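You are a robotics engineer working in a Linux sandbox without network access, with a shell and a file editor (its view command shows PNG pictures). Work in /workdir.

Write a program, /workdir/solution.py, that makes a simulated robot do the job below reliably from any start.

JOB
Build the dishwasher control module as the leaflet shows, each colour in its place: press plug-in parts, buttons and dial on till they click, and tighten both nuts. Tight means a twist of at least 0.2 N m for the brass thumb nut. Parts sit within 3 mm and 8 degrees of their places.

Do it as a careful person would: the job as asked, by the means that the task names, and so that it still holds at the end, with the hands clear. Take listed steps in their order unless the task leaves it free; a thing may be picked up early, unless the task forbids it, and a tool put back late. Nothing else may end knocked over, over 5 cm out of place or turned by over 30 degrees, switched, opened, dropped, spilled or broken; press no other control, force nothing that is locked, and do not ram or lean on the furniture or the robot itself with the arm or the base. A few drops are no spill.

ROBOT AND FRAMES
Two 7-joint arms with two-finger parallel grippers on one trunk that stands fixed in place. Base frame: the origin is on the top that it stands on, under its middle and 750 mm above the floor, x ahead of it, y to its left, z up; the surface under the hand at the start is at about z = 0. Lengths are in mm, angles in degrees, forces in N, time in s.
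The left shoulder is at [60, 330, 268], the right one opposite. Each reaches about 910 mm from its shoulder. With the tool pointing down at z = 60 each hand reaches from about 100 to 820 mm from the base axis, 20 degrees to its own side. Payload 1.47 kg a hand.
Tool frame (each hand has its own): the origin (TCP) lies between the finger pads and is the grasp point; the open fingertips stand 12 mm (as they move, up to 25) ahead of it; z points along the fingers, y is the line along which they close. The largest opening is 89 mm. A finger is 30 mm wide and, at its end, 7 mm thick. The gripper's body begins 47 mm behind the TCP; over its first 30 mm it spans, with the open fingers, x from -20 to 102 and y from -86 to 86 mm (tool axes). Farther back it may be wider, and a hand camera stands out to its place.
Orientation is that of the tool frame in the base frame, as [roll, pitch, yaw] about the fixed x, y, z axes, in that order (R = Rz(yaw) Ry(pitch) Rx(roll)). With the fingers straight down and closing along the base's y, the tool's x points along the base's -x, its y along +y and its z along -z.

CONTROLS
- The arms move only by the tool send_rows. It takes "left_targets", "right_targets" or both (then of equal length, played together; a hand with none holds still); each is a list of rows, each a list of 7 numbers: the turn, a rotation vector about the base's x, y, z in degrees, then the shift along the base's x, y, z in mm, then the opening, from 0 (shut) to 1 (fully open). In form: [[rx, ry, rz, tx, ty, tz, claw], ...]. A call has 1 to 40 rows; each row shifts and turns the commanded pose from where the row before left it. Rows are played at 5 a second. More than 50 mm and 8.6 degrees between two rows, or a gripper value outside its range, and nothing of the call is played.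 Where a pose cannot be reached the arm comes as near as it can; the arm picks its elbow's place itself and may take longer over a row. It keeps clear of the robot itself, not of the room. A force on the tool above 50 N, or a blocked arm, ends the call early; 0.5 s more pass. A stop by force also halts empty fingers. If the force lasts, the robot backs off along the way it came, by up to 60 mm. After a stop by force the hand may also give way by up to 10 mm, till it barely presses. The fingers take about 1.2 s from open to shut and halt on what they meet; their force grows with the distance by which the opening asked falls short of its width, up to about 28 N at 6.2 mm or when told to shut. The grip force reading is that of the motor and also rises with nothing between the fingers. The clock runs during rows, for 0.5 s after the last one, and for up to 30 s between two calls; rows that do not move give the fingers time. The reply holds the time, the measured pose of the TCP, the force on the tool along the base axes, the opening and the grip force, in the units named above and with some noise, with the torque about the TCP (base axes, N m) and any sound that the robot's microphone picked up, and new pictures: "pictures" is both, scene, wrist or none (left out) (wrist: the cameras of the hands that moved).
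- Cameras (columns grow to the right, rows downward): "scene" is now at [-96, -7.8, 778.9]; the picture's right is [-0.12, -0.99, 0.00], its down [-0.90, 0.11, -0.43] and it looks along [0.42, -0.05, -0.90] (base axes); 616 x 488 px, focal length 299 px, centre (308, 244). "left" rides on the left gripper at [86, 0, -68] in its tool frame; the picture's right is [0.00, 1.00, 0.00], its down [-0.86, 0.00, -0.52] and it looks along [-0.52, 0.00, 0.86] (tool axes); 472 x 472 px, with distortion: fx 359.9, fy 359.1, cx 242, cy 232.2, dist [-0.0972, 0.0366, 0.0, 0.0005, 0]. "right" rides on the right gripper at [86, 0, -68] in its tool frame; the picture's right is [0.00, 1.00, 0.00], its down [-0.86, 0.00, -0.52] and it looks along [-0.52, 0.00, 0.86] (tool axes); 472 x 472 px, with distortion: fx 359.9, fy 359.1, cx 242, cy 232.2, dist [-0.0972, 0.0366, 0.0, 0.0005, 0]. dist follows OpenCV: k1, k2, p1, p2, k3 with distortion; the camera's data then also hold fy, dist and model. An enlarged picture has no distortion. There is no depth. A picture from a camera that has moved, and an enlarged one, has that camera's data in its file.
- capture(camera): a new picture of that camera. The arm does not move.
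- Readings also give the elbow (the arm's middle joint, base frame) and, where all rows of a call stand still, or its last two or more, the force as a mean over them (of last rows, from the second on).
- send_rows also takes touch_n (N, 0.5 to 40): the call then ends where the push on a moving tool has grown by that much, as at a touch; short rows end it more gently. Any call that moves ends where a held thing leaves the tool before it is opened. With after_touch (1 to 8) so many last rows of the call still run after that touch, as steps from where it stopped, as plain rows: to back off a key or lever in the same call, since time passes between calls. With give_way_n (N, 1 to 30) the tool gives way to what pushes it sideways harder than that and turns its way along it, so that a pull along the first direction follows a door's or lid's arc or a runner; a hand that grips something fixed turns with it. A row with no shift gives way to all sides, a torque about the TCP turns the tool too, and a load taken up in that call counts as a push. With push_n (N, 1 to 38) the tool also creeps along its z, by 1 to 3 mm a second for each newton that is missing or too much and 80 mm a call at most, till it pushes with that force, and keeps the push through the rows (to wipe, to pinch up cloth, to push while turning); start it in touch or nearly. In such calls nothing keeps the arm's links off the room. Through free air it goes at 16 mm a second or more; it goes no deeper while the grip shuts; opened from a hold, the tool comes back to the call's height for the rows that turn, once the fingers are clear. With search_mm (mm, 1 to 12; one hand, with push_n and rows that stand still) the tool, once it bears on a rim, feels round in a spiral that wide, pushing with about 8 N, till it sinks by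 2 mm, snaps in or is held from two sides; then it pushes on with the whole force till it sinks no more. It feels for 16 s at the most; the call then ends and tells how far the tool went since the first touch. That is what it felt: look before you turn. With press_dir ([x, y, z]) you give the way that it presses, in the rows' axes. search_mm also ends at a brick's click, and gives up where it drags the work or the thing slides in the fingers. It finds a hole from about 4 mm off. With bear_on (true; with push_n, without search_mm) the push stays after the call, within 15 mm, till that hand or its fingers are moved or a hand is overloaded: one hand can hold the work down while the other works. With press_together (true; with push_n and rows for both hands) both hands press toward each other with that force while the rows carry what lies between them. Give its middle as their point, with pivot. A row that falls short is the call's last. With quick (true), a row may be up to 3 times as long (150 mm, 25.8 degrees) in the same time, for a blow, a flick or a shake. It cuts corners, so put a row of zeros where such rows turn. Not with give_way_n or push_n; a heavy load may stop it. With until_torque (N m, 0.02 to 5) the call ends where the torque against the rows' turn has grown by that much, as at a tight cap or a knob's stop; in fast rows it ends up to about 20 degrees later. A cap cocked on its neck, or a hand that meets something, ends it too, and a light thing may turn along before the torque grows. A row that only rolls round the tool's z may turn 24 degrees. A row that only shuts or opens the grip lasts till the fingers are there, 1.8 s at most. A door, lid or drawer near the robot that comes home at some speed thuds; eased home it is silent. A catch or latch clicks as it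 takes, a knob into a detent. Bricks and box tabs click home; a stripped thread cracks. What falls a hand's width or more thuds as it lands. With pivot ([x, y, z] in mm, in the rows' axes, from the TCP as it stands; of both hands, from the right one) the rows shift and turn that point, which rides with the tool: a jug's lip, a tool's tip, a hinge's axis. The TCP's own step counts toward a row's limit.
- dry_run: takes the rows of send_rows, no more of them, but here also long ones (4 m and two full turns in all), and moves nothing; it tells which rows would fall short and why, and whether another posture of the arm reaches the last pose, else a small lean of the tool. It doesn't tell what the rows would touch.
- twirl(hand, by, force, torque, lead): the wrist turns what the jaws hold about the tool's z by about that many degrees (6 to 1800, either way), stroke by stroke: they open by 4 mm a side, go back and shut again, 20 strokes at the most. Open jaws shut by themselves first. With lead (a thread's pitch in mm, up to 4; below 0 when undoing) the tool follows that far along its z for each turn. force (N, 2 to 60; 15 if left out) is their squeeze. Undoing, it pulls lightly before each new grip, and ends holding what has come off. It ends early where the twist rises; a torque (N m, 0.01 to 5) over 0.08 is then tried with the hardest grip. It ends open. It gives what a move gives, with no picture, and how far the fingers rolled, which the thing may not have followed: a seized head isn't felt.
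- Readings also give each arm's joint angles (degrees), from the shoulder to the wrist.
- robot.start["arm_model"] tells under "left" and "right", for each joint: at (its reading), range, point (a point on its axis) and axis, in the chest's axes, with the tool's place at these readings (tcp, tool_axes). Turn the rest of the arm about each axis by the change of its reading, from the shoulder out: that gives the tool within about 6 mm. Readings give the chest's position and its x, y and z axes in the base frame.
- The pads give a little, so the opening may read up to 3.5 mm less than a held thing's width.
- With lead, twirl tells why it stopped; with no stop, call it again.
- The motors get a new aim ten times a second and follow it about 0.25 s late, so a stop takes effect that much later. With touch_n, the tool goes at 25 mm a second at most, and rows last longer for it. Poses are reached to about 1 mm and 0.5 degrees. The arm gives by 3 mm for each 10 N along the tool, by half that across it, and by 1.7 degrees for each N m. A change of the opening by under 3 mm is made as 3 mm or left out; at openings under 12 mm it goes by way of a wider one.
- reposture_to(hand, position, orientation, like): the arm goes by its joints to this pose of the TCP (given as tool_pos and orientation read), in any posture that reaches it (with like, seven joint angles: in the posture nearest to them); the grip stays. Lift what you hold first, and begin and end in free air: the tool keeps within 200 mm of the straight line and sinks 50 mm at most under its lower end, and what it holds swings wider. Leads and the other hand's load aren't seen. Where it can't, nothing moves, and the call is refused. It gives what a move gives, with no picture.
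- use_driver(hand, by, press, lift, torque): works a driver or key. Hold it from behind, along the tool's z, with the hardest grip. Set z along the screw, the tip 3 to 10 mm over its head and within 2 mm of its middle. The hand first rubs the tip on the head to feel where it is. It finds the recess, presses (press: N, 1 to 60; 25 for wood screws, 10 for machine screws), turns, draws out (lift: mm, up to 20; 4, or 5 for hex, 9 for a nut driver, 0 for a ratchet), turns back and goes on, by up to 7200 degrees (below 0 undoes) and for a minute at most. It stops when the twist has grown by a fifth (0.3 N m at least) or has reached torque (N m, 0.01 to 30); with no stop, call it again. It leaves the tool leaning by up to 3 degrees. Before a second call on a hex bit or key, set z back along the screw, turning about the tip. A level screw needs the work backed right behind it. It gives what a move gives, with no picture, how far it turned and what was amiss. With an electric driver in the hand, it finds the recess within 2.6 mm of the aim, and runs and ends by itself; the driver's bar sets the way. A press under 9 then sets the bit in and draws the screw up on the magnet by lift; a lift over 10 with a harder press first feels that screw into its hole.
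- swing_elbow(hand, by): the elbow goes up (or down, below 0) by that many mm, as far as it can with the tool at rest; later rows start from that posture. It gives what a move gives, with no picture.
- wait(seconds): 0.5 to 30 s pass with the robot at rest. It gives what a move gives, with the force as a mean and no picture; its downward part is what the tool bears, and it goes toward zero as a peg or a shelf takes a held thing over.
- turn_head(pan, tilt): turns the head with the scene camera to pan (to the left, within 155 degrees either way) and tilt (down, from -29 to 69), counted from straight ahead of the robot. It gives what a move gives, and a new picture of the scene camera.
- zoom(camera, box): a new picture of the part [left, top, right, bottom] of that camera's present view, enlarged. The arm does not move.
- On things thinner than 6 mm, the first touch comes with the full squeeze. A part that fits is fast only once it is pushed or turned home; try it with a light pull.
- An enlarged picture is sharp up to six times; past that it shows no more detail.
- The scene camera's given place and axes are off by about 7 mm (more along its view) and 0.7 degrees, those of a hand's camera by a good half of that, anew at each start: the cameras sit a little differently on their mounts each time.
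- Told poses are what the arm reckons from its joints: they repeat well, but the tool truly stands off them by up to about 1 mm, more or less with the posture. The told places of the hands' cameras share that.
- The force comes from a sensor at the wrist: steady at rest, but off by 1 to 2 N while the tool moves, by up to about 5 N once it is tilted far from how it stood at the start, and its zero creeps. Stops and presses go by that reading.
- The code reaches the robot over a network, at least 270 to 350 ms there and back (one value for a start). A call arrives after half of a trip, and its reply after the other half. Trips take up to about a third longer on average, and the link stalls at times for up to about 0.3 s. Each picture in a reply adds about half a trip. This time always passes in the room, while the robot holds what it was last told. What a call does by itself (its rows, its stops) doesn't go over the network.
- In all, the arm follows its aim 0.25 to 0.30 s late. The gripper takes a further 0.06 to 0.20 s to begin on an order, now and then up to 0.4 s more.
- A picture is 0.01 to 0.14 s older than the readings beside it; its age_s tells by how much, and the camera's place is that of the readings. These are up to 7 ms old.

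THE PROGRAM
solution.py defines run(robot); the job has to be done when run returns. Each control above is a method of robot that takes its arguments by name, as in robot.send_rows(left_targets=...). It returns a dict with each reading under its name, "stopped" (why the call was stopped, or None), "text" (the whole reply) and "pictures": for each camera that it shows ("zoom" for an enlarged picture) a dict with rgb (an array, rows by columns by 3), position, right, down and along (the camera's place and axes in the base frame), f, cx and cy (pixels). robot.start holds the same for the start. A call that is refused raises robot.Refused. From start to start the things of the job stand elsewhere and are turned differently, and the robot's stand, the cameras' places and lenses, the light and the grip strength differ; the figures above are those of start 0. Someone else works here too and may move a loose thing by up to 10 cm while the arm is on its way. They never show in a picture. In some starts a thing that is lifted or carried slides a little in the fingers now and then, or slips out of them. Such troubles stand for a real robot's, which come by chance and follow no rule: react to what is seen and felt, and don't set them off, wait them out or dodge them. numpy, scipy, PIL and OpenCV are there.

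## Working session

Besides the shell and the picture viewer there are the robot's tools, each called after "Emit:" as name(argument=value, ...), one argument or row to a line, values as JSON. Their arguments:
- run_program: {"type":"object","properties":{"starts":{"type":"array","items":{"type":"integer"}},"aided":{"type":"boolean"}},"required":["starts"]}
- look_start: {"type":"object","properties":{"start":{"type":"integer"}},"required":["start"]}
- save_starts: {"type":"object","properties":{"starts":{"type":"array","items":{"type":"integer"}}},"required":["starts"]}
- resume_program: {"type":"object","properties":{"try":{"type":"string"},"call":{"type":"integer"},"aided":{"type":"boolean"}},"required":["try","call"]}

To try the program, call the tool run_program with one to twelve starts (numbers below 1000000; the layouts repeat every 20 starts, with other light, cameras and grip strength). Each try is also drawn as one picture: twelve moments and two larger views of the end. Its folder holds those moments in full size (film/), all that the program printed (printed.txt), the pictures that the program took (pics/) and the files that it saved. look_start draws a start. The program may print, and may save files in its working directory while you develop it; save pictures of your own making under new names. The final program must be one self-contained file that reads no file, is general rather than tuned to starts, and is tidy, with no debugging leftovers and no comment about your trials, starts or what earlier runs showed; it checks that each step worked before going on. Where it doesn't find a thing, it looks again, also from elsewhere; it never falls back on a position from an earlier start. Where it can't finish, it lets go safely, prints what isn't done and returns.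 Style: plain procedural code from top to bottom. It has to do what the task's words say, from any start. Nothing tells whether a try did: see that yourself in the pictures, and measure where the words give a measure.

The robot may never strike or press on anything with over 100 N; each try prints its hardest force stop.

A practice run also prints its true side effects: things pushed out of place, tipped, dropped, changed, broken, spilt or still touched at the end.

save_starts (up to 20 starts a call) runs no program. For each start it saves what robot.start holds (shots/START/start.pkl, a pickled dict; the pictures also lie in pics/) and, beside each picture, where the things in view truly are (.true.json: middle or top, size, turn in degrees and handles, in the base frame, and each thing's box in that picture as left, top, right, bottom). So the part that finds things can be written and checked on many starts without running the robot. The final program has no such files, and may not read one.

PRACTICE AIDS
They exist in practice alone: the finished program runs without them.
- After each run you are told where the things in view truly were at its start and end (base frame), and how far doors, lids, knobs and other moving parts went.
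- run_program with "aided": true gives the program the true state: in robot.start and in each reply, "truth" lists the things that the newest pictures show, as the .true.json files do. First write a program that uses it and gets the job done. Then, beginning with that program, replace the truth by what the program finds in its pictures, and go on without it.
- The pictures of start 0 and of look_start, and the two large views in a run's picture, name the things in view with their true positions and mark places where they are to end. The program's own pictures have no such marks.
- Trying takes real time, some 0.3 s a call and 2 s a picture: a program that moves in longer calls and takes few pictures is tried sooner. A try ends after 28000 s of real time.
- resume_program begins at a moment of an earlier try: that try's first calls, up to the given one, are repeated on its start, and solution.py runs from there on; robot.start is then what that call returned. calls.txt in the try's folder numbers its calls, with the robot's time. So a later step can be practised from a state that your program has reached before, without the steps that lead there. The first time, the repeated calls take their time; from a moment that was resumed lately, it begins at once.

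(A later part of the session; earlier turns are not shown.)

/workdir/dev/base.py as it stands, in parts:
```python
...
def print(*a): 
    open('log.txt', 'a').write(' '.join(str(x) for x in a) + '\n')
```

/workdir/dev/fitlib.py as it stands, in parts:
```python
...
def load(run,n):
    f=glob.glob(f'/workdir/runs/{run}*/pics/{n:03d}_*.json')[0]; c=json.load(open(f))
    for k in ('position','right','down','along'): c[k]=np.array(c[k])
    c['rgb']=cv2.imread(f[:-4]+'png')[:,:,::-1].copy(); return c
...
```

View /workdir/dev/s1.png

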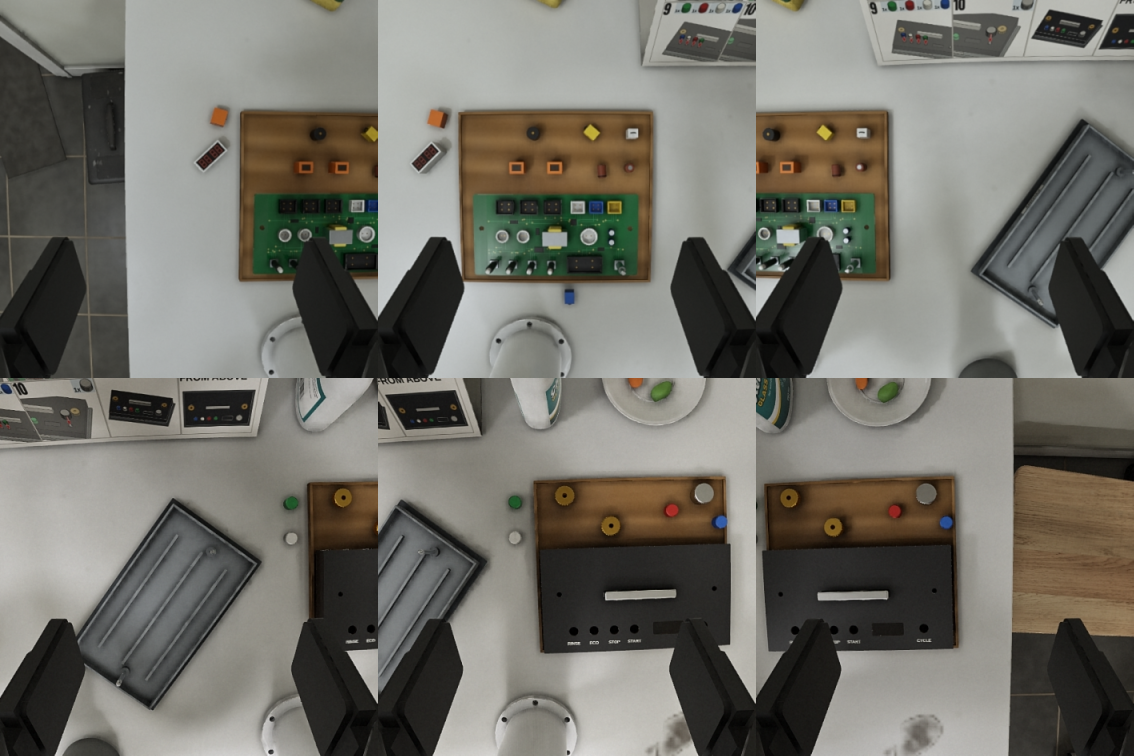

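```bash
cd /workdir && wc dev/e7.py dev/e8.py dev/e9.py && cat dev/e9.py | cut -c1-260 && cat dev/e8.py | cut -c1-260 | head -70
```

```text
  30  198 1565 dev/e7.py
  50  333 2413 dev/e8.py
  31  266 1934 dev/e9.py
 111  797 5912 total
def show(r, h): print('  ', round(r['clock'],1), r[h+'_tool_pos'], r[h+'_orientation'], r[h+'_force'], r[h+'_wrist_torque'], r[h+'_opening'], r[h+'_joint angles'], brief(r), [(k, r[k]) for k in r if not k.startswith(('left', 'right', 'clock', 'chest', 'head','
def run(robot):
    begin(robot); h = 'right'
    for P, x, mode in (([420, -376], -108, 0), ([377, -441], 108, 1)):
        pick(robot, h, P + [8+3+25.], 0, 26)
        R = tool(40); T = at(x, 10, 59+3+25)
        repost(robot, h, T + [0, 0, 50], R, T)
        move(robot, h, T + [0, 0, 6], R, 0, still=2)
        c = cap(robot, h); zoom_at(robot, h, c, T - [0,0,18], 50)
        rel(robot, h, [[0,0,0,0,0,-1,0]]*18, touch_n=4)
        rel(robot, h, [[0,0,0,0,0,0,0]]*5, push_n=5, give_way_n=1)
        for k in range(5):
            r = note(robot.twirl(hand=h, by=360 if k < 2 and mode == 0 else 1080, force=20, torque=.3, lead=1 if mode == 0 else 2)); show(r, h)
            if k == 0: c = cap(robot, h); zoom_at(robot, h, c, T - [0,0,25], 50)
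            if 'twist' in r['text'] and k > 0 or r['stopped']: break
        c = cap(robot, h); zoom_at(robot, h, c, T - [0,0,25], 50)
        resync(h); o = r[h+'_opening']/88.7
        rel(robot, h, [[0,0,0,0,0,25,o]]*3)
    for P, x, w in (([384, -600, 8], -90, 18), ([362, -305, 0], -62, 18), ([423, -572, 8], 92, 28)):
        pick(robot, h, np.array(P) + [0,0,3+25.], 0, w)
        R = tool(HY-180); T = at(x, -42, 58+3+25)
        repost(robot, h, T + [0, 0, 50], R, T)
        move(robot, h, T + [0, 0, 6], R, 0, still=2)
        c = cap(robot, h); zoom_at(robot, h, c, T - [0,0,18], 50)
        rel(robot, h, [[0,0,0,0,0,-1,0]]*22, touch_n=3)
        for f in (8, 15, 22, 30, 1):
            rel(robot, h, [[0,0,0,0,0,0,0]]*6, push_n=f, give_way_n=1)
        o = (w+8)/88.7
        rel(robot, h, [[0,0,0,0,0,0,o]])
        rel(robot, h, [[0,0,0,0,0,25,o]]*3, pictures='wrist')
    save()
def stand(robot, h, C, top, L, T, w, spot, az2, lam=12., put=65.):
    u = Rz(top) @ [1, 0, 0]; E = np.array(C, float) - L/2*u - [0, 0, T/2]
    R = tool(top, -lam); tip = E + u*15*np.cos(np.radians(lam)) + [0, 0, 1+15*np.sin(np.radians(lam))]
    P = tip - 25.3*R[:, 2]; c = (w+12)/88.7
    repost(robot, h, P + [0, 0, 90], R, P)
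    move(robot, h, P + [0, 0, 25], R, c, still=2)
    move(robot, h, P, R, c, step=5, touch_n=5)
    rel(robot, h, [[0,0,0,0,0,0,0]])
    move(robot, h, P + [0, 0, 100], R, 0, step=20, pictures='wrist')
    R2 = tool(az2, put); Q = np.array(spot) - R2 @ R.T @ (E - P)
    repost(robot, h, Q + [0, 0, 90], R2, Q)
    move(robot, h, Q + [0, 0, 5], R2, 0, step=20, still=1)
    rel(robot, h, [[0,0,0,0,0,-1,0]]*10, touch_n=2)
    rel(robot, h, [[0,0,0,0,0,0,c]]*2)
    rel(robot, h, [[0,0,0,0,0,25,c]]*3, pictures='wrist')
def run(robot):
    begin(robot); h = 'left'
    R = tool(HY+180); T = at(-38, 42, 44+25)
    repost(robot, h, T+[0,0,70], R, T)
    move(robot, h, T+[0,0,6], R, 0, still=3)
    rel(robot, h, [[0,0,0,0,0,-1,0]]*12, touch_n=3)
    rel(robot, h, [[0,0,0,0,0,0,0]]*10, push_n=15, give_way_n=1)
    rel(robot, h, [[0,0,0,0,0,0,0]]*10, push_n=30, give_way_n=1)
    rel(robot, h, [[0,0,0,0,0,0,0]]*3)
    rel(robot, h, [[0,0,0,0,0,25,0]]*4)
    for tilt in (65, 72, 79):
        c = .25; R = tool(120, tilt)
        repost(robot, h, [380, 70, 110], R, [380,70,25]); 
        move(robot, h, [380, 70, 40], R, c, still=2)
        rel(robot, h, [[0,0,0,0,0,-1,c]]*25, touch_n=3)
        rel(robot, h, [[0,0,0,0,0,40,c]]*2)
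    stand(robot, h, [344, 223, 14], 0, 18, 12, 12, [380, 70, 0], 120)
    stand(robot, h, [399, 239, 14], 49, 18, 12, 14, [400, 30, 0], 120)
    stand(robot, h, [421, 462, 8], -16, 22, 16, 20, [420, -10, 0], 120)
    repost(robot, h, [280, 620, 300], tool(50))
    h = 'right'
    F = np.array([276.13, -476.52, 8]) + Rz(-88.53) @ [0, 8, 29+25]
    pick(robot, h, F, -88.53, 12)
    cap(robot, h, 'fhand')
    R = tool(HY); H = at(0, 8, 24+29+25)
    move(robot, h, [300, -300, 170], tool(-88.53), 0)
    move(robot, h, H+[0,0,80], R, 0, spin=HY+88.53, still=3)
    cap(robot, h, 'fhand')
    move(robot, h, H+[0,0,42], R, 0, still=2)
    rel(robot, h, [[0,0,0,0,0,-2,0]]*25, touch_n=8)
    rel(robot, h, [[0,0,0,0,0,0,0]]*2)
    c = 24/88.7
    rel(robot, h, [[0,0,0,0,0,0,c]])
    rel(robot, h, [[0,0,0,0,0,25,c]]*4, pictures='wrist')
    save()
```

```bash
cd /workdir && python3 - <<'E'
import json,glob
for s in range(20):
    T={}
    for f in glob.glob(f'shots/{s}/pics/*.true.json'):
        d=json.load(open(f))
        d=d if isinstance(d,list) else d.get('things',d)
        for t in d:
            if 'centre' in t: T[(t['name'],tuple(t['centre']))]=t
    def g(k): return ' '.join(f"({t['centre'][0]:.0f},{t['centre'][1]:.0f},{t['yaw']:.0f})" for t in T.values() if k in t['name'] and max(t['size'])>100)
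    import pickle
    st=pickle.load(open(f'shots/{s}/start.pkl','rb'))
    print(s,'H',g('housing'),'B',g('circuit'),'F',g('fascia'),'L',g('leaflet'),'bot',g('bottle'),[round(x) for x in st['left_tool_pos']],[round(x) for x in st['right_tool_pos']],len(T))
E
```

```text
0 H (261,-117,144) B (251,290,-90) F (276,-477,-88) L  bot  [419, 330, 261] [478, -115, 285] 16
1 H (258,-117,-17) B (222,297,-89) F (269,-463,-93) L (545,-52,-92) bot  [370, 278, 339] [458, -69, 270] 16
2 H (247,-158,-175) B (251,290,-90) F (274,-471,-93) L  bot  [381, 263, 315] [388, -52, 301] 16
3 H (218,-85,-93) B (251,290,-90) F (259,-455,-90) L  bot  [377, 269, 323] [379, -100, 294] 16
4 H (170,59,77) B (201,440,-90) F (220,-324,-92) (266,-326,-92) L  bot (550,-188,4) [186, 710, 332] [549, -330, 216] 16
5 H (274,-156,171) B (236,287,-91) F (259,-470,-90) L  bot  [382, 263, 307] [377, -105, 301] 16Traceback (most recent call last):
  File "<stdin>", line 12, in <module>
  File "<stdin>", line 9, in g
  File "<stdin>", line 9, in <genexpr>
KeyError: 'size'
```

```bash
cd /workdir && python3 - <<'E'
import json,glob,pickle
for s in range(20):
    T={}
    for f in glob.glob(f'shots/{s}/pics/*.true.json'):
        d=json.load(open(f))
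        d=d if isinstance(d,list) else d.get('things',d)
        for t in d:
            if 'centre' in t and 'size' in t: T[(t['name'],tuple(t['centre']))]=t
    def g(k): return ' '.join(f"({t['centre'][0]:.0f},{t['centre'][1]:.0f},{t['yaw']:.0f})" for t in T.values() if k in t['name'] and max(t['size'])>100 and 'tray' not in t['name'])
    st=pickle.load(open(f'shots/{s}/start.pkl','rb'))
    print(s,'H',g('housing'),'B',g('circuit'),'F',g('fascia'),[round(x) for x in st['left_tool_pos']],[round(x) for x in st['right_tool_pos']],round(st['left_orientation'][2]),round(st['right_orientation'][2]))
E
cat dev/e7.py | cut -c1-220; cat runs/011_start0/log.txt | tail -60 | cut -c1-200 | head -34
```

```text
0 H (261,-117,144) B (251,290,-90) F (276,-477,-88) [419, 330, 261] [478, -115, 285] 180 180
1 H (258,-117,-17) B (222,297,-89) F (269,-463,-93) [370, 278, 339] [458, -69, 270] -180 -180
2 H (247,-158,-175) B (251,290,-90) F (274,-471,-93) [381, 263, 315] [388, -52, 301] 180 -180
3 H (218,-85,-93) B (251,290,-90) F (259,-455,-90) [377, 269, 323] [379, -100, 294] 180 -180
4 H (170,59,77) B (201,440,-90) F (220,-324,-92) (266,-326,-92) [186, 710, 332] [549, -330, 216] -180 180
5 H (274,-156,171) B (236,287,-91) F (259,-470,-90) [382, 263, 307] [377, -105, 301] -180 -180
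6 H (251,-55,-18) B (251,290,-90) F (260,-461,-88) [510, 339, 266] [452, -102, 280] -180 180
7 H (219,-116,170) B (251,290,-90) F (259,-455,-90) [440, 309, 287] [388, -48, 298] 180 -180
8 H (273,-106,-14) B (251,290,-90) F (268,-472,-98) [369, 281, 326] [452, -100, 258] -180 -180
9 H (182,-88,-75) B (201,340,-90) F (233,-412,-87) [372, 412, 337] [462, -29, 296] 180 180
10 H (257,-97,133) B (251,290,-90) F (259,-455,-90) [396, 240, 275] [382, -84, 333] -180 -180
11 H (245,-110,-5) B (251,290,-90) F (274,-449,-90) [413, 209, 268] [372, -123, 318] -180 -180
12 H (221,-87,155) B (251,290,-90) F (282,-467,-91) [378, 352, 344] [461, -44, 259] 180 -180
13 H (211,-96,81) B (251,290,-90) F (285,-461,-88) [461, 270, 251] [378, -105, 330] -180 180
14 H (177,38,99) B (201,440,-90) F (225,-305,-86) [340, 525, 349] [384, 76, 316] 180 -180
15 H (200,-141,-170) B (201,240,-90) F (209,-505,-90) [414, 208, 293] [366, -139, 349] -180 180
16 H (222,-108,-23) B (251,290,-90) F (259,-455,-90) [381, 263, 347] [455, -83, 260] 180 -180
17 H (244,-103,-38) B (251,290,-90) F (263,-451,-92) [388, 253, 323] [523, -23, 266] 180 180
18 H (283,-121,5) B (251,290,-90) F (259,-455,-90) [413, 338, 257] [390, -38, 335] 180 180
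19 H (233,-89,131) B (251,290,-90) F (259,-455,-90) [368, 280, 349] [376, -110, 349] -180 -180
def run(robot):
    begin(robot)
    move(robot, 'right', [310, -200, 330], tool(180))
    move(robot, 'left', [310, 330, 300], tool(180))
    repost(robot, 'left', [280, 620, 300], tool(50))
    h = 'right'
    pick(robot, h, [250.82, 290, 8+10+23.5], 179.95, 34)
    cap(robot, h, 'boardhand')
    R = tool(HY-90); H = at(0, 0, 18+10+23.5)
    move(robot, h, [280, 80, 140], tool(180), 0)
    move(robot, h, H+[0,0,80], R, 0, spin=-125.8, still=3)
    cap(robot, h, 'boardhand')
    move(robot, h, H+[0,0,47], R, 0, still=2)
    rel(robot, h, [[0,0,0,0,0,-1,0]]*14, touch_n=6)
    rel(robot, h, [[0,0,0,0,0,-3,0]]*13, touch_n=8)
    rel(robot, h, [[0,0,0,0,0,0,0]]*2)
    c = 46/88.7
    rel(robot, h, [[0,0,0,0,0,0,c]])
    rel(robot, h, [[0,0,0,0,0,25,c]]*4, pictures='wrist')
    repost(robot, h, [280, -600, 300], tool(-50))
    h = 'left'
    repost(robot, h, [330, 300, 200], tool(0))
    pick(robot, h, [349, 342, 8+8+25.], 90, 16); insert(robot, h, at(-72, 42, 22+8+25), HY+180, 16, 0)
    pick(robot, h, [349, 290, 8+8+25.], 90, 16); insert(robot, h, at(-38, 42, 22+8+25), HY+180, 16, 1)
    pick(robot, h, [349, 186, 8+8+25.], 90, 12); insert(robot, h, at(-76, 0, 22+8+25), HY+180, 12, 2)
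    pick(robot, h, [397, 320, 8+8+25.], 90, 18); insert(robot, h, at(48, 0, 22+8+25), HY+180, 18, 3)
    pick(robot, h, [364, 474, 8+25.], -47, 20); insert(robot, h, at(42, -42, 22+8+25), HY+180, 20, 0)
    pick(robot, h, [397, 182, 8+8+25.], 90, 12); insert(robot, h, at(32, 42, 22+8+25), HY+180, 12, 0)
    repost(robot, h, [280, 620, 300], tool(50))
    save()
   560.8 [341.8, -188.7, 77.1] [179.4, 0.0, -4.1] [-0.9, -1.0, -0.4] [0.16, -0.14, 0.01] 38.8 [3.2, -14.2, 25.3, 159.0, 9.8, 34.6, 23.9] ['fingers rolled: 543.0', 'strokes: 6', 'stopped: the twist at 
rel right 563.3 [341.3, -188.7, 152.1] [179.5, -0.1, -4.1] F [-0.8, -1.2, -0.3] T [0.16, -0.11, -0.01] o 38.8 0.0 [] []
repost right [ 377. -441.  126.] cost 0.0 want [-19. -17.  -0. 153.  -0.  44. -19.] j [-17.5, -16.6, -2.0, 152.2, -0.4, 44.6, -19.1] 565.2 None
move right [ 377. -441.   61.] err [ 0.  -0.4  0.4] [ 0.2  0.2 -0.1] stop None j [-17.3, -6.1, -2.2, 155.8, -0.3, 30.6, -19.2] F [-0.6, -1.1, -0.4] o 38.8 0.0
move right [ 377. -441.   36.] err [ 0.5 -0.7  0.3] [ 0.2  0.2 -0.1] stop None j [-17.1, -1.0, -2.3, 156.2, 0.2, 25.0, -19.5] F [-0.9, -0.8, -0.2] o 38.8 0.1
rel right 570.4 [377.3, -441.6, 36.3] [-179.8, 0.2, -0.1] F [-0.6, -0.6, 0.0] T [0.12, -0.11, 0.0] o 26.0 27.4 [] []
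move right [ 377. -441.  136.] err [ 0.1 -0.2  0.6] [0.1 0.  0. ] stop None j [-17.1, -18.3, -2.3, 151.7, -0.9, 46.5, -18.6] F [-0.8, -1.2, -0.7] o 26.0 28.2
repost right [167.14 -61.91 137.  ] cost 0.0 want [ 68. -29.  -0. 160.  -0.  49.  28.] j [66.5, -29.2, 1.8, 160.0, 1.1, 49.3, 27.3] 575.0 None
move right [167.14 -61.91  93.  ] err [ 0.26 -0.49 -0.1 ] [-0.08 -0.06 -0.  ] stop None j [66.0, -22.1, 2.4, 163.5, 1.4, 38.6, 27.2] F [-0.9, -1.0, -0.4] o 26.0 27.6
rel right 580.3 [166.9, -62.9, 84.1] [179.9, 0.1, 40.0] F [-0.5, -0.7, -3.0] T [0.2, -0.1, 0.02] o 26.0 27.4 ["stopped in row 10 (right hand): the force on the tool changed by as much as was asked; th
rel right 582.2 [167.0, -63.1, 84.1] [179.8, 0.2, 40.0] F [-1.4, -0.8, 3.6] T [0.18, -0.07, 0.01] o 26.0 28.1 [] []
   646.4 [166.8, -62.5, 81.0] [179.5, 0.1, -130.8] [-0.5, -1.1, -0.1] [0.16, -0.08, 0.0] 38.8 [16.5, -32.9, 57.8, 162.0, 41.3, 44.9, 168.6] ['fingers rolled: 1070.0', 'strokes: 7'] [('stopped', None),
   709.1 [166.4, -63.5, 77.9] [180.0, 0.4, -131.3] [-0.9, -1.5, 0.0] [0.22, -0.14, 0.0] 38.8 [14.5, -34.5, 60.9, 162.1, 44.0, 45.2, 167.8] ['fingers rolled: 900.0', 'strokes: 6'] [('stopped', None), (
   756.2 [167.2, -62.8, 76.2] [-180.0, 0.1, 15.4] [-0.9, -1.2, -0.2] [0.18, -0.14, 0.0] 38.8 [38.7, -21.8, 33.3, 163.9, 20.3, 36.3, 38.1] ['fingers rolled: 253.0', 'strokes: 5', 'stopped: the twist at
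rel right 758.6 [166.4, -63.0, 151.8] [-179.8, 0.0, 15.4] F [-1.0, -1.3, 0.5] T [0.18, -0.15, 0.0] o 38.8 0.1 [] []
repost right [ 384. -600.  126.] cost 0.0 want [-40.  -1.  -0. 136.  -0.  45. -40.] j [-36.2, -0.5, -3.7, 135.7, -0.1, 44.9, -40.0] 761.4 None
move right [ 384. -600.   61.] err [ 0.1 -0.2 -0.2] [-0.1  0.1  0. ] stop None j [-35.9, 8.0, -3.8, 138.6, 0.7, 33.4, -40.3] F [-0.6, -1.3, -0.1] o 29.6 0.1
move right [ 384. -600.   36.] err [ 0.4 -0.3  0.5] [-0.1  0.1  0. ] stop None j [-35.9, 11.8, -3.7, 138.9, 1.3, 29.3, -40.7] F [-0.8, -1.2, -0.2] o 29.6 0.0
rel right 766.6 [384.4, -600.3, 36.4] [179.9, 0.1, 0.0] F [-0.6, -1.4, -0.1] T [0.18, -0.13, 0.01] o 18.0 28.1 [] []
move right [ 384. -600.  136.] err [-0.5  0.1 -0.1] [-0.1  0.1  0. ] stop None j [-35.3, -1.7, -4.5, 135.2, -0.3, 46.5, -39.5] F [-0.8, -0.8, -0.3] o 18.0 27.5
repost right [ 358.11 -135.65  136.  ] cost 0.0 want [ 33. -14.  -0. 148.  -0.  46.  69.] j [31.7, -14.1, 1.3, 148.1, 0.7, 46.0, 68.1] 771.6 None
move right [ 358.11 -135.65   92.  ] err [-0.11 -0.45  0.4 ] [0.14 0.02 0.23] stop None j [31.4, -8.1, 1.7, 150.9, 0.6, 37.1, 68.1] F [-0.3, -1.0, 0.0] o 18.0 28.1
rel right 777.8 [358.4, -135.9, 79.8] [-179.9, 0.1, -35.6] F [-0.8, -0.8, 0.4] T [0.11, -0.12, 0.0] o 18.0 28.1 ["stopped in row 15 (right hand): the force on the tool changed by as much as was asked;
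rel right 779.9 [358.2, -135.8, 78.5] [-179.8, 0.1, -35.6] F [-2.5, -2.0, 8.4] T [0.11, -0.02, 0.0] o 18.0 28.1 ['heard: snap'] [('heard', 'snap')]
rel right 782.0 [358.1, -135.8, 78.5] [-179.6, 0.0, -35.8] F [-0.9, -0.1, 12.5] T [0.17, -0.04, -0.01] o 18.0 28.1 [] []
rel right 784.0 [358.1, -135.8, 78.1] [-179.3, -0.2, -35.9] F [-1.1, -1.7, 22.0] T [0.15, -0.05, 0.0] o 18.0 28.3 [] []
rel right 786.1 [358.2, -135.8, 75.3] [-179.6, -0.3, -35.9] F [-2.9, -2.3, 31.2] T [0.13, -0.01, -0.01] o 17.7 28.1 [] []
rel right 788.1 [357.0, -136.8, 75.4] [-179.5, -0.4, -35.9] F [1.1, 0.4, 1.3] T [0.24, -0.14, -0.01] o 17.7 28.4 [] []
rel right 789.6 [357.1, -137.6, 75.0] [-179.5, -0.4, -35.9] F [-0.5, -0.4, 2.1] T [0.18, -0.11, -0.02] o 26.4 0.0 [] []
rel right 791.4 [356.4, -137.9, 149.8] [-179.4, -0.4, -35.9] F [-0.9, -1.3, -0.2] T [0.19, -0.14, 0.02] o 26.4 0.1 [] []
repost right [ 362. -305.  118.] cost 0.0 want [  5. -23.  -0. 159.  -0.  44.   5.] j [4.5, -23.1, 0.1, 159.2, 0.3, 43.9, 4.2] 794.0 None
move right [ 362. -305.   53.] err [-0.4  0.3  0.2] [0.1 0.  0.2] stop None j [4.5, -10.8, 0.2, 162.7, 0.3, 28.1, 4.3] F [-1.2, -1.1, -0.3] o 30.4 0.1
move right [ 362. -305.   28.] err [ 0.3 -0.1  0.5] [0.1 0.  0.2] stop None j [4.5, -4.8, 0.2, 162.9, 0.3, 21.9, 4.3] F [-0.8, -1.2, -0.3] o 30.4 0.1
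rel right 798.9 [362.3, -305.1, 28.7] [-179.9, 0.0, 0.2] F [-0.6, -1.1, -0.2] T [0.17, -0.1, 0.0] o 18.0 27.9 [] []
```

```bash
cd /workdir && sed -n '/^def pick/,/^def run/p' runs/011_start0/solution.py | cut -c1-200 | head -50; grep -h "^rel" runs/009_start0/log.txt | cut -c1-190 | sed -n 1,34p; grep -h "^rel" runs/010_start0/log.txt | cut -c1-250 | grep -i "stop\|left the" | head -12 | cut -c1-330
```

```text
def pick(robot, h, P, az, w, tilt=0.):
    R = tool(az, tilt); P = np.array(P, float); c = (w + 12) / 88.7
    repost(robot, h, P + [0, 0, 90], R, P)
    move(robot, h, P + [0, 0, 25], R, c, still=2)
    move(robot, h, P, R, c, step=5, touch_n=5)
    rel(robot, h, [[0,0,0,0,0,0,0]])
    move(robot, h, P + [0, 0, 100], R, 0, step=20)
def insert(robot, h, T, az, w, mode):
    R = tool(az); T = np.array(T, float)
    repost(robot, h, T + [0, 0, 70], R, T)
    move(robot, h, T + [0, 0, 12], R, 0, still=2)
    move(robot, h, T + [0, 0, 9], R, 0, still=2)
    if mode == 0:
        for k in range(9):
            r = rel(robot, h, [[0,0,0,0,0,-1,0]]*2+[[0,0,0,0,0,0,0]]*2)
            if r[h+'_force'][2] > 28: break
    elif mode == 1:
        rel(robot, h, [[0,0,0,0,0,-1,0]]*25, touch_n=30)
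    elif mode == 2:
        rel(robot, h, [[0,0,0,0,0,-1,0]]*12, touch_n=4)
        rel(robot, h, [[0,0,0,0,0,0,0]]*10, push_n=30)
    elif mode == 3:
        rel(robot, h, [[0,0,0,0,0,0,0]]*4, push_n=30, search_mm=3)
    c = (w + 6) / 88.7
    rel(robot, h, [[0,0,0,0,0,0,c]])
    rel(robot, h, [[0,0,0,0,0,25,c]]*3, pictures='wrist')
def show(r, h): print('  ', round(r['clock'],1), r[h+'_tool_pos'], r[h+'_orientation'], r[h+'_force'], r[h+'_wrist_torque'], r[h+'_opening'], r[h+'_joint angles'], brief(r), [(k, r[k]) for k in r if n
def run(robot):
rel right 15.3 [250.1, 290.6, 40.9] [-179.8, 0.0, -180.0] F [-0.6, -0.4, 0.2] T [0.19, -0.06, 0.03] o 34.0 28.1 [] []
rel right 30.1 [260.5, -116.5, 67.1] [-179.9, 0.1, 54.5] F [0.5, -0.4, -1.7] T [0.08, -0.05, -0.03] o 34.0 27.5 [] []
rel right 32.5 [260.4, -116.7, 51.1] [180.0, 0.0, 54.4] F [0.7, 0.0, -1.9] T [0.07, -0.04, -0.05] o 34.0 28.1 ["stopped in row 8 (right hand): the force on the tool changed by as much as was
rel right 33.8 [260.4, -116.7, 50.8] [-180.0, -0.1, 54.4] F [-0.6, -0.8, -0.3] T [0.25, 0.1, 0.07] o 34.0 27.7 [] []
rel right 35.2 [260.5, -116.6, 50.8] [-180.0, 0.0, 54.4] F [-0.3, -0.4, 0.1] T [0.06, -0.06, 0.01] o 46.4 0.0 [] []
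rel right 36.9 [259.8, -116.4, 151.1] [-180.0, -0.2, 54.4] F [-0.2, 0.1, -0.1] T [0.0, -0.05, 0.02] o 46.4 0.0 [] []
rel left 49.8 [349.1, 342.0, 41.2] [-180.0, -0.2, 90.1] F [0.1, 0.2, -0.2] T [-0.03, 0.01, 0.0] o 16.0 27.9 [] []
rel left 58.9 [294.5, -193.3, 62.1] [-180.0, 0.0, -35.8] F [-0.1, 0.3, 0.0] T [-0.05, -0.01, 0.0] o 16.0 28.3 [] []
rel left 60.5 [294.8, -193.6, 61.2] [180.0, -0.1, -35.7] F [-0.5, 1.4, 2.5] T [-0.02, -0.03, 0.02] o 16.0 27.7 [] []
rel left 62.1 [294.8, -193.8, 61.1] [180.0, -0.1, -35.7] F [-1.4, 3.1, 5.8] T [0.03, -0.03, 0.03] o 16.0 28.0 [] []
rel left 63.8 [294.8, -193.8, 61.1] [180.0, -0.2, -35.7] F [-1.1, 4.9, 8.6] T [0.04, -0.02, 0.03] o 16.0 27.7 [] []
rel left 65.5 [294.8, -193.9, 61.0] [-179.9, -0.2, -35.6] F [-2.1, 6.8, 12.5] T [0.08, -0.03, 0.04] o 16.0 27.8 [] []
rel left 67.3 [294.6, -193.9, 57.4] [179.9, -0.2, -35.7] F [-1.4, 3.2, 9.1] T [0.09, -0.01, 0.0] o 16.0 27.7 ['heard: snap'] [('heard', 'snap')]
rel left 69.0 [294.6, -194.0, 57.4] [179.9, -0.2, -35.7] F [-1.6, 4.5, 12.1] T [0.14, 0.06, 0.0] o 16.0 28.2 [] []
rel left 70.6 [294.7, -194.1, 57.4] [180.0, -0.1, -35.7] F [-2.5, 6.5, 15.6] T [0.19, 0.07, 0.0] o 16.0 28.2 [] []
rel left 72.3 [294.8, -194.2, 57.4] [180.0, -0.1, -35.7] F [-3.5, 8.5, 19.6] T [0.26, 0.09, 0.0] o 16.0 27.4 [] []
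rel left 74.4 [294.7, -194.0, 57.3] [179.9, -0.1, -35.8] F [-0.1, 0.2, -0.1] T [-0.03, -0.01, 0.0] o 21.9 0.1 [] []
rel left 75.9 [294.2, -192.4, 120.4] [179.9, -0.1, -35.8] F [0.0, 0.4, -0.3] T [-0.05, -0.01, 0.01] o 21.9 0.1 [] []
rel left 85.5 [348.7, 289.5, 41.5] [-180.0, -0.2, 89.9] F [0.3, 0.3, 0.0] T [-0.06, 0.02, 0.0] o 16.0 28.3 [] []
rel left 98.6 [267.3, -174.0, 56.7] [179.9, 0.1, -35.9] F [-0.3, 0.5, 1.5] T [-0.06, 0.02, 0.0] o 16.0 27.7 ["stopped in row 24 (left hand): the force on the tool changed by as much as was a
rel left 100.0 [266.6, -172.9, 56.4] [179.9, 0.1, -35.9] F [-0.1, 0.5, -0.1] T [-0.07, -0.03, 0.0] o 21.9 0.1 [] []
rel left 101.5 [266.6, -172.5, 130.9] [179.9, 0.0, -35.9] F [-0.1, 0.4, -0.4] T [-0.06, -0.02, 0.0] o 21.9 0.0 [] []
rel left 109.9 [349.2, 186.2, 41.2] [-180.0, 0.2, 90.2] F [0.0, 0.2, 0.1] T [-0.03, 0.0, -0.01] o 12.4 28.0 [] []
rel left 120.7 [322.6, -161.8, 56.5] [179.7, 0.1, -35.6] F [0.1, 0.7, 0.7] T [-0.08, 0.02, 0.0] o 12.4 28.4 ["stopped in row 10 (left hand): the force on the tool changed by as much as was a
rel left 123.6 [323.7, -163.1, 53.2] [-179.9, -0.2, -36.0] F [-6.4, 14.5, 30.1] T [0.24, 0.17, 0.0] o 12.4 28.3 ['heard: snap'] [('heard', 'snap')]
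rel left 126.3 [323.7, -163.1, 53.2] [-180.0, -0.3, -36.0] F [-0.1, 0.7, 0.1] T [-0.1, -0.02, 0.0] o 18.0 0.0 [] []
rel left 127.8 [322.6, -161.3, 111.3] [-179.9, -0.1, -36.0] F [-0.3, 0.4, -0.9] T [-0.04, -0.03, 0.0] o 18.0 0.1 [] []
rel left 137.0 [397.0, 320.1, 41.1] [179.8, -0.1, 90.1] F [0.0, 0.5, 0.3] T [-0.08, -0.03, 0.0] o 18.0 28.2 [] []
rel left 153.1 [221.7, -87.6, 55.3] [179.0, -1.4, -35.5] F [0.7, -0.2, 0.2] T [-0.03, -0.02, -0.01] o 18.0 27.9 ['the left tool went since the first touch: [-1.0, 2.1, -1.2]', 'heard: snap',
rel left 155.1 [221.7, -87.6, 55.2] [179.0, -1.4, -35.5] F [-0.1, 0.7, 0.0] T [-0.1, -0.02, 0.0] o 23.6 0.0 [] []
rel left 156.6 [221.4, -86.9, 130.4] [179.0, -1.4, -35.5] F [0.0, 0.6, -0.2] T [-0.09, -0.02, 0.0] o 23.6 0.1 [] []
rel left 165.2 [364.6, 474.0, 33.0] [179.8, 0.0, -47.0] F [0.1, 0.7, 0.4] T [-0.11, 0.02, 0.0] o 20.1 28.0 [] []
rel left 175.0 [251.6, -58.5, 61.6] [-179.8, -0.1, -35.9] F [0.0, 0.5, -0.2] T [-0.08, -0.01, -0.01] o 20.1 28.1 [] []
rel left 176.7 [251.4, -58.4, 59.6] [-179.8, -0.1, -35.9] F [-0.2, 0.3, -0.3] T [-0.05, -0.04, 0.0] o 20.1 28.0 [] []
rel left 237.6 [267.1, -173.7, 69.9] [-180.0, 0.1, -35.7] F [-0.1, 0.7, 0.5] T [-0.1, -0.03, -0.01] o 0.0 21.6 ["stopped in row 9 (left hand): the force on the tool changed by as much as was asked; the commanded pose now lies on the row's line"] []
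rel left 255.7 [380.4, 69.6, 24.2] [180.0, -65.1, 119.8] F [-0.3, 0.1, 1.6] T [-0.01, -0.02, 0.0] o 21.9 0.0 ["stopped in row 18 (left hand): the force on the tool changed by as much as was asked; the commanded pose now lies on the row's lin"] []
rel left 264.0 [380.2, 69.9, 27.2] [179.8, -72.0, 120.3] F [-0.5, 0.0, 0.2] T [-0.03, -0.01, -0.05] o 21.9 0.1 ["stopped in row 15 (left hand): the force on the tool changed by as much as was asked; the commanded pose now lies on the row's lin"] []
rel left 269.9 [380.1, 69.4, 38.3] [-179.9, -78.9, 120.0] F [-0.3, 0.3, -0.2] T [0.01, 0.01, -0.03] o 21.9 0.0 ["stopped in row 4 (left hand): the force on the tool changed by as much as was asked; the commanded pose now lies on the row's line"] []
rel left 290.4 [391.8, 49.1, 24.1] [-180.0, -65.0, 120.0] F [-0.1, 0.3, 0.6] T [-0.02, -0.01, 0.0] o 0.0 22.6 ["stopped in row 9 (left hand): the force on the tool changed by as much as was asked; the commanded pose now lies on the row's line"] []
rel left 311.0 [411.2, 16.0, 27.2] [-177.4, -63.0, 115.9] F [0.0, 0.1, 0.6] T [-0.04, -0.01, 0.01] o 13.9 27.7 ["stopped in row 8 (left hand): the force on the tool changed by as much as was asked; the commanded pose now lies on the row's line"] []
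rel right 370.3 [255.4, -123.8, 78.3] [180.0, -0.1, 144.2] F [-0.1, -1.1, -2.2] T [0.11, -0.05, 0.02] o 12.1 27.6 ["stopped in row 24 (right hand): the force on the tool changed by as much as was asked; the commanded pose now lies on the row's li"] [
```

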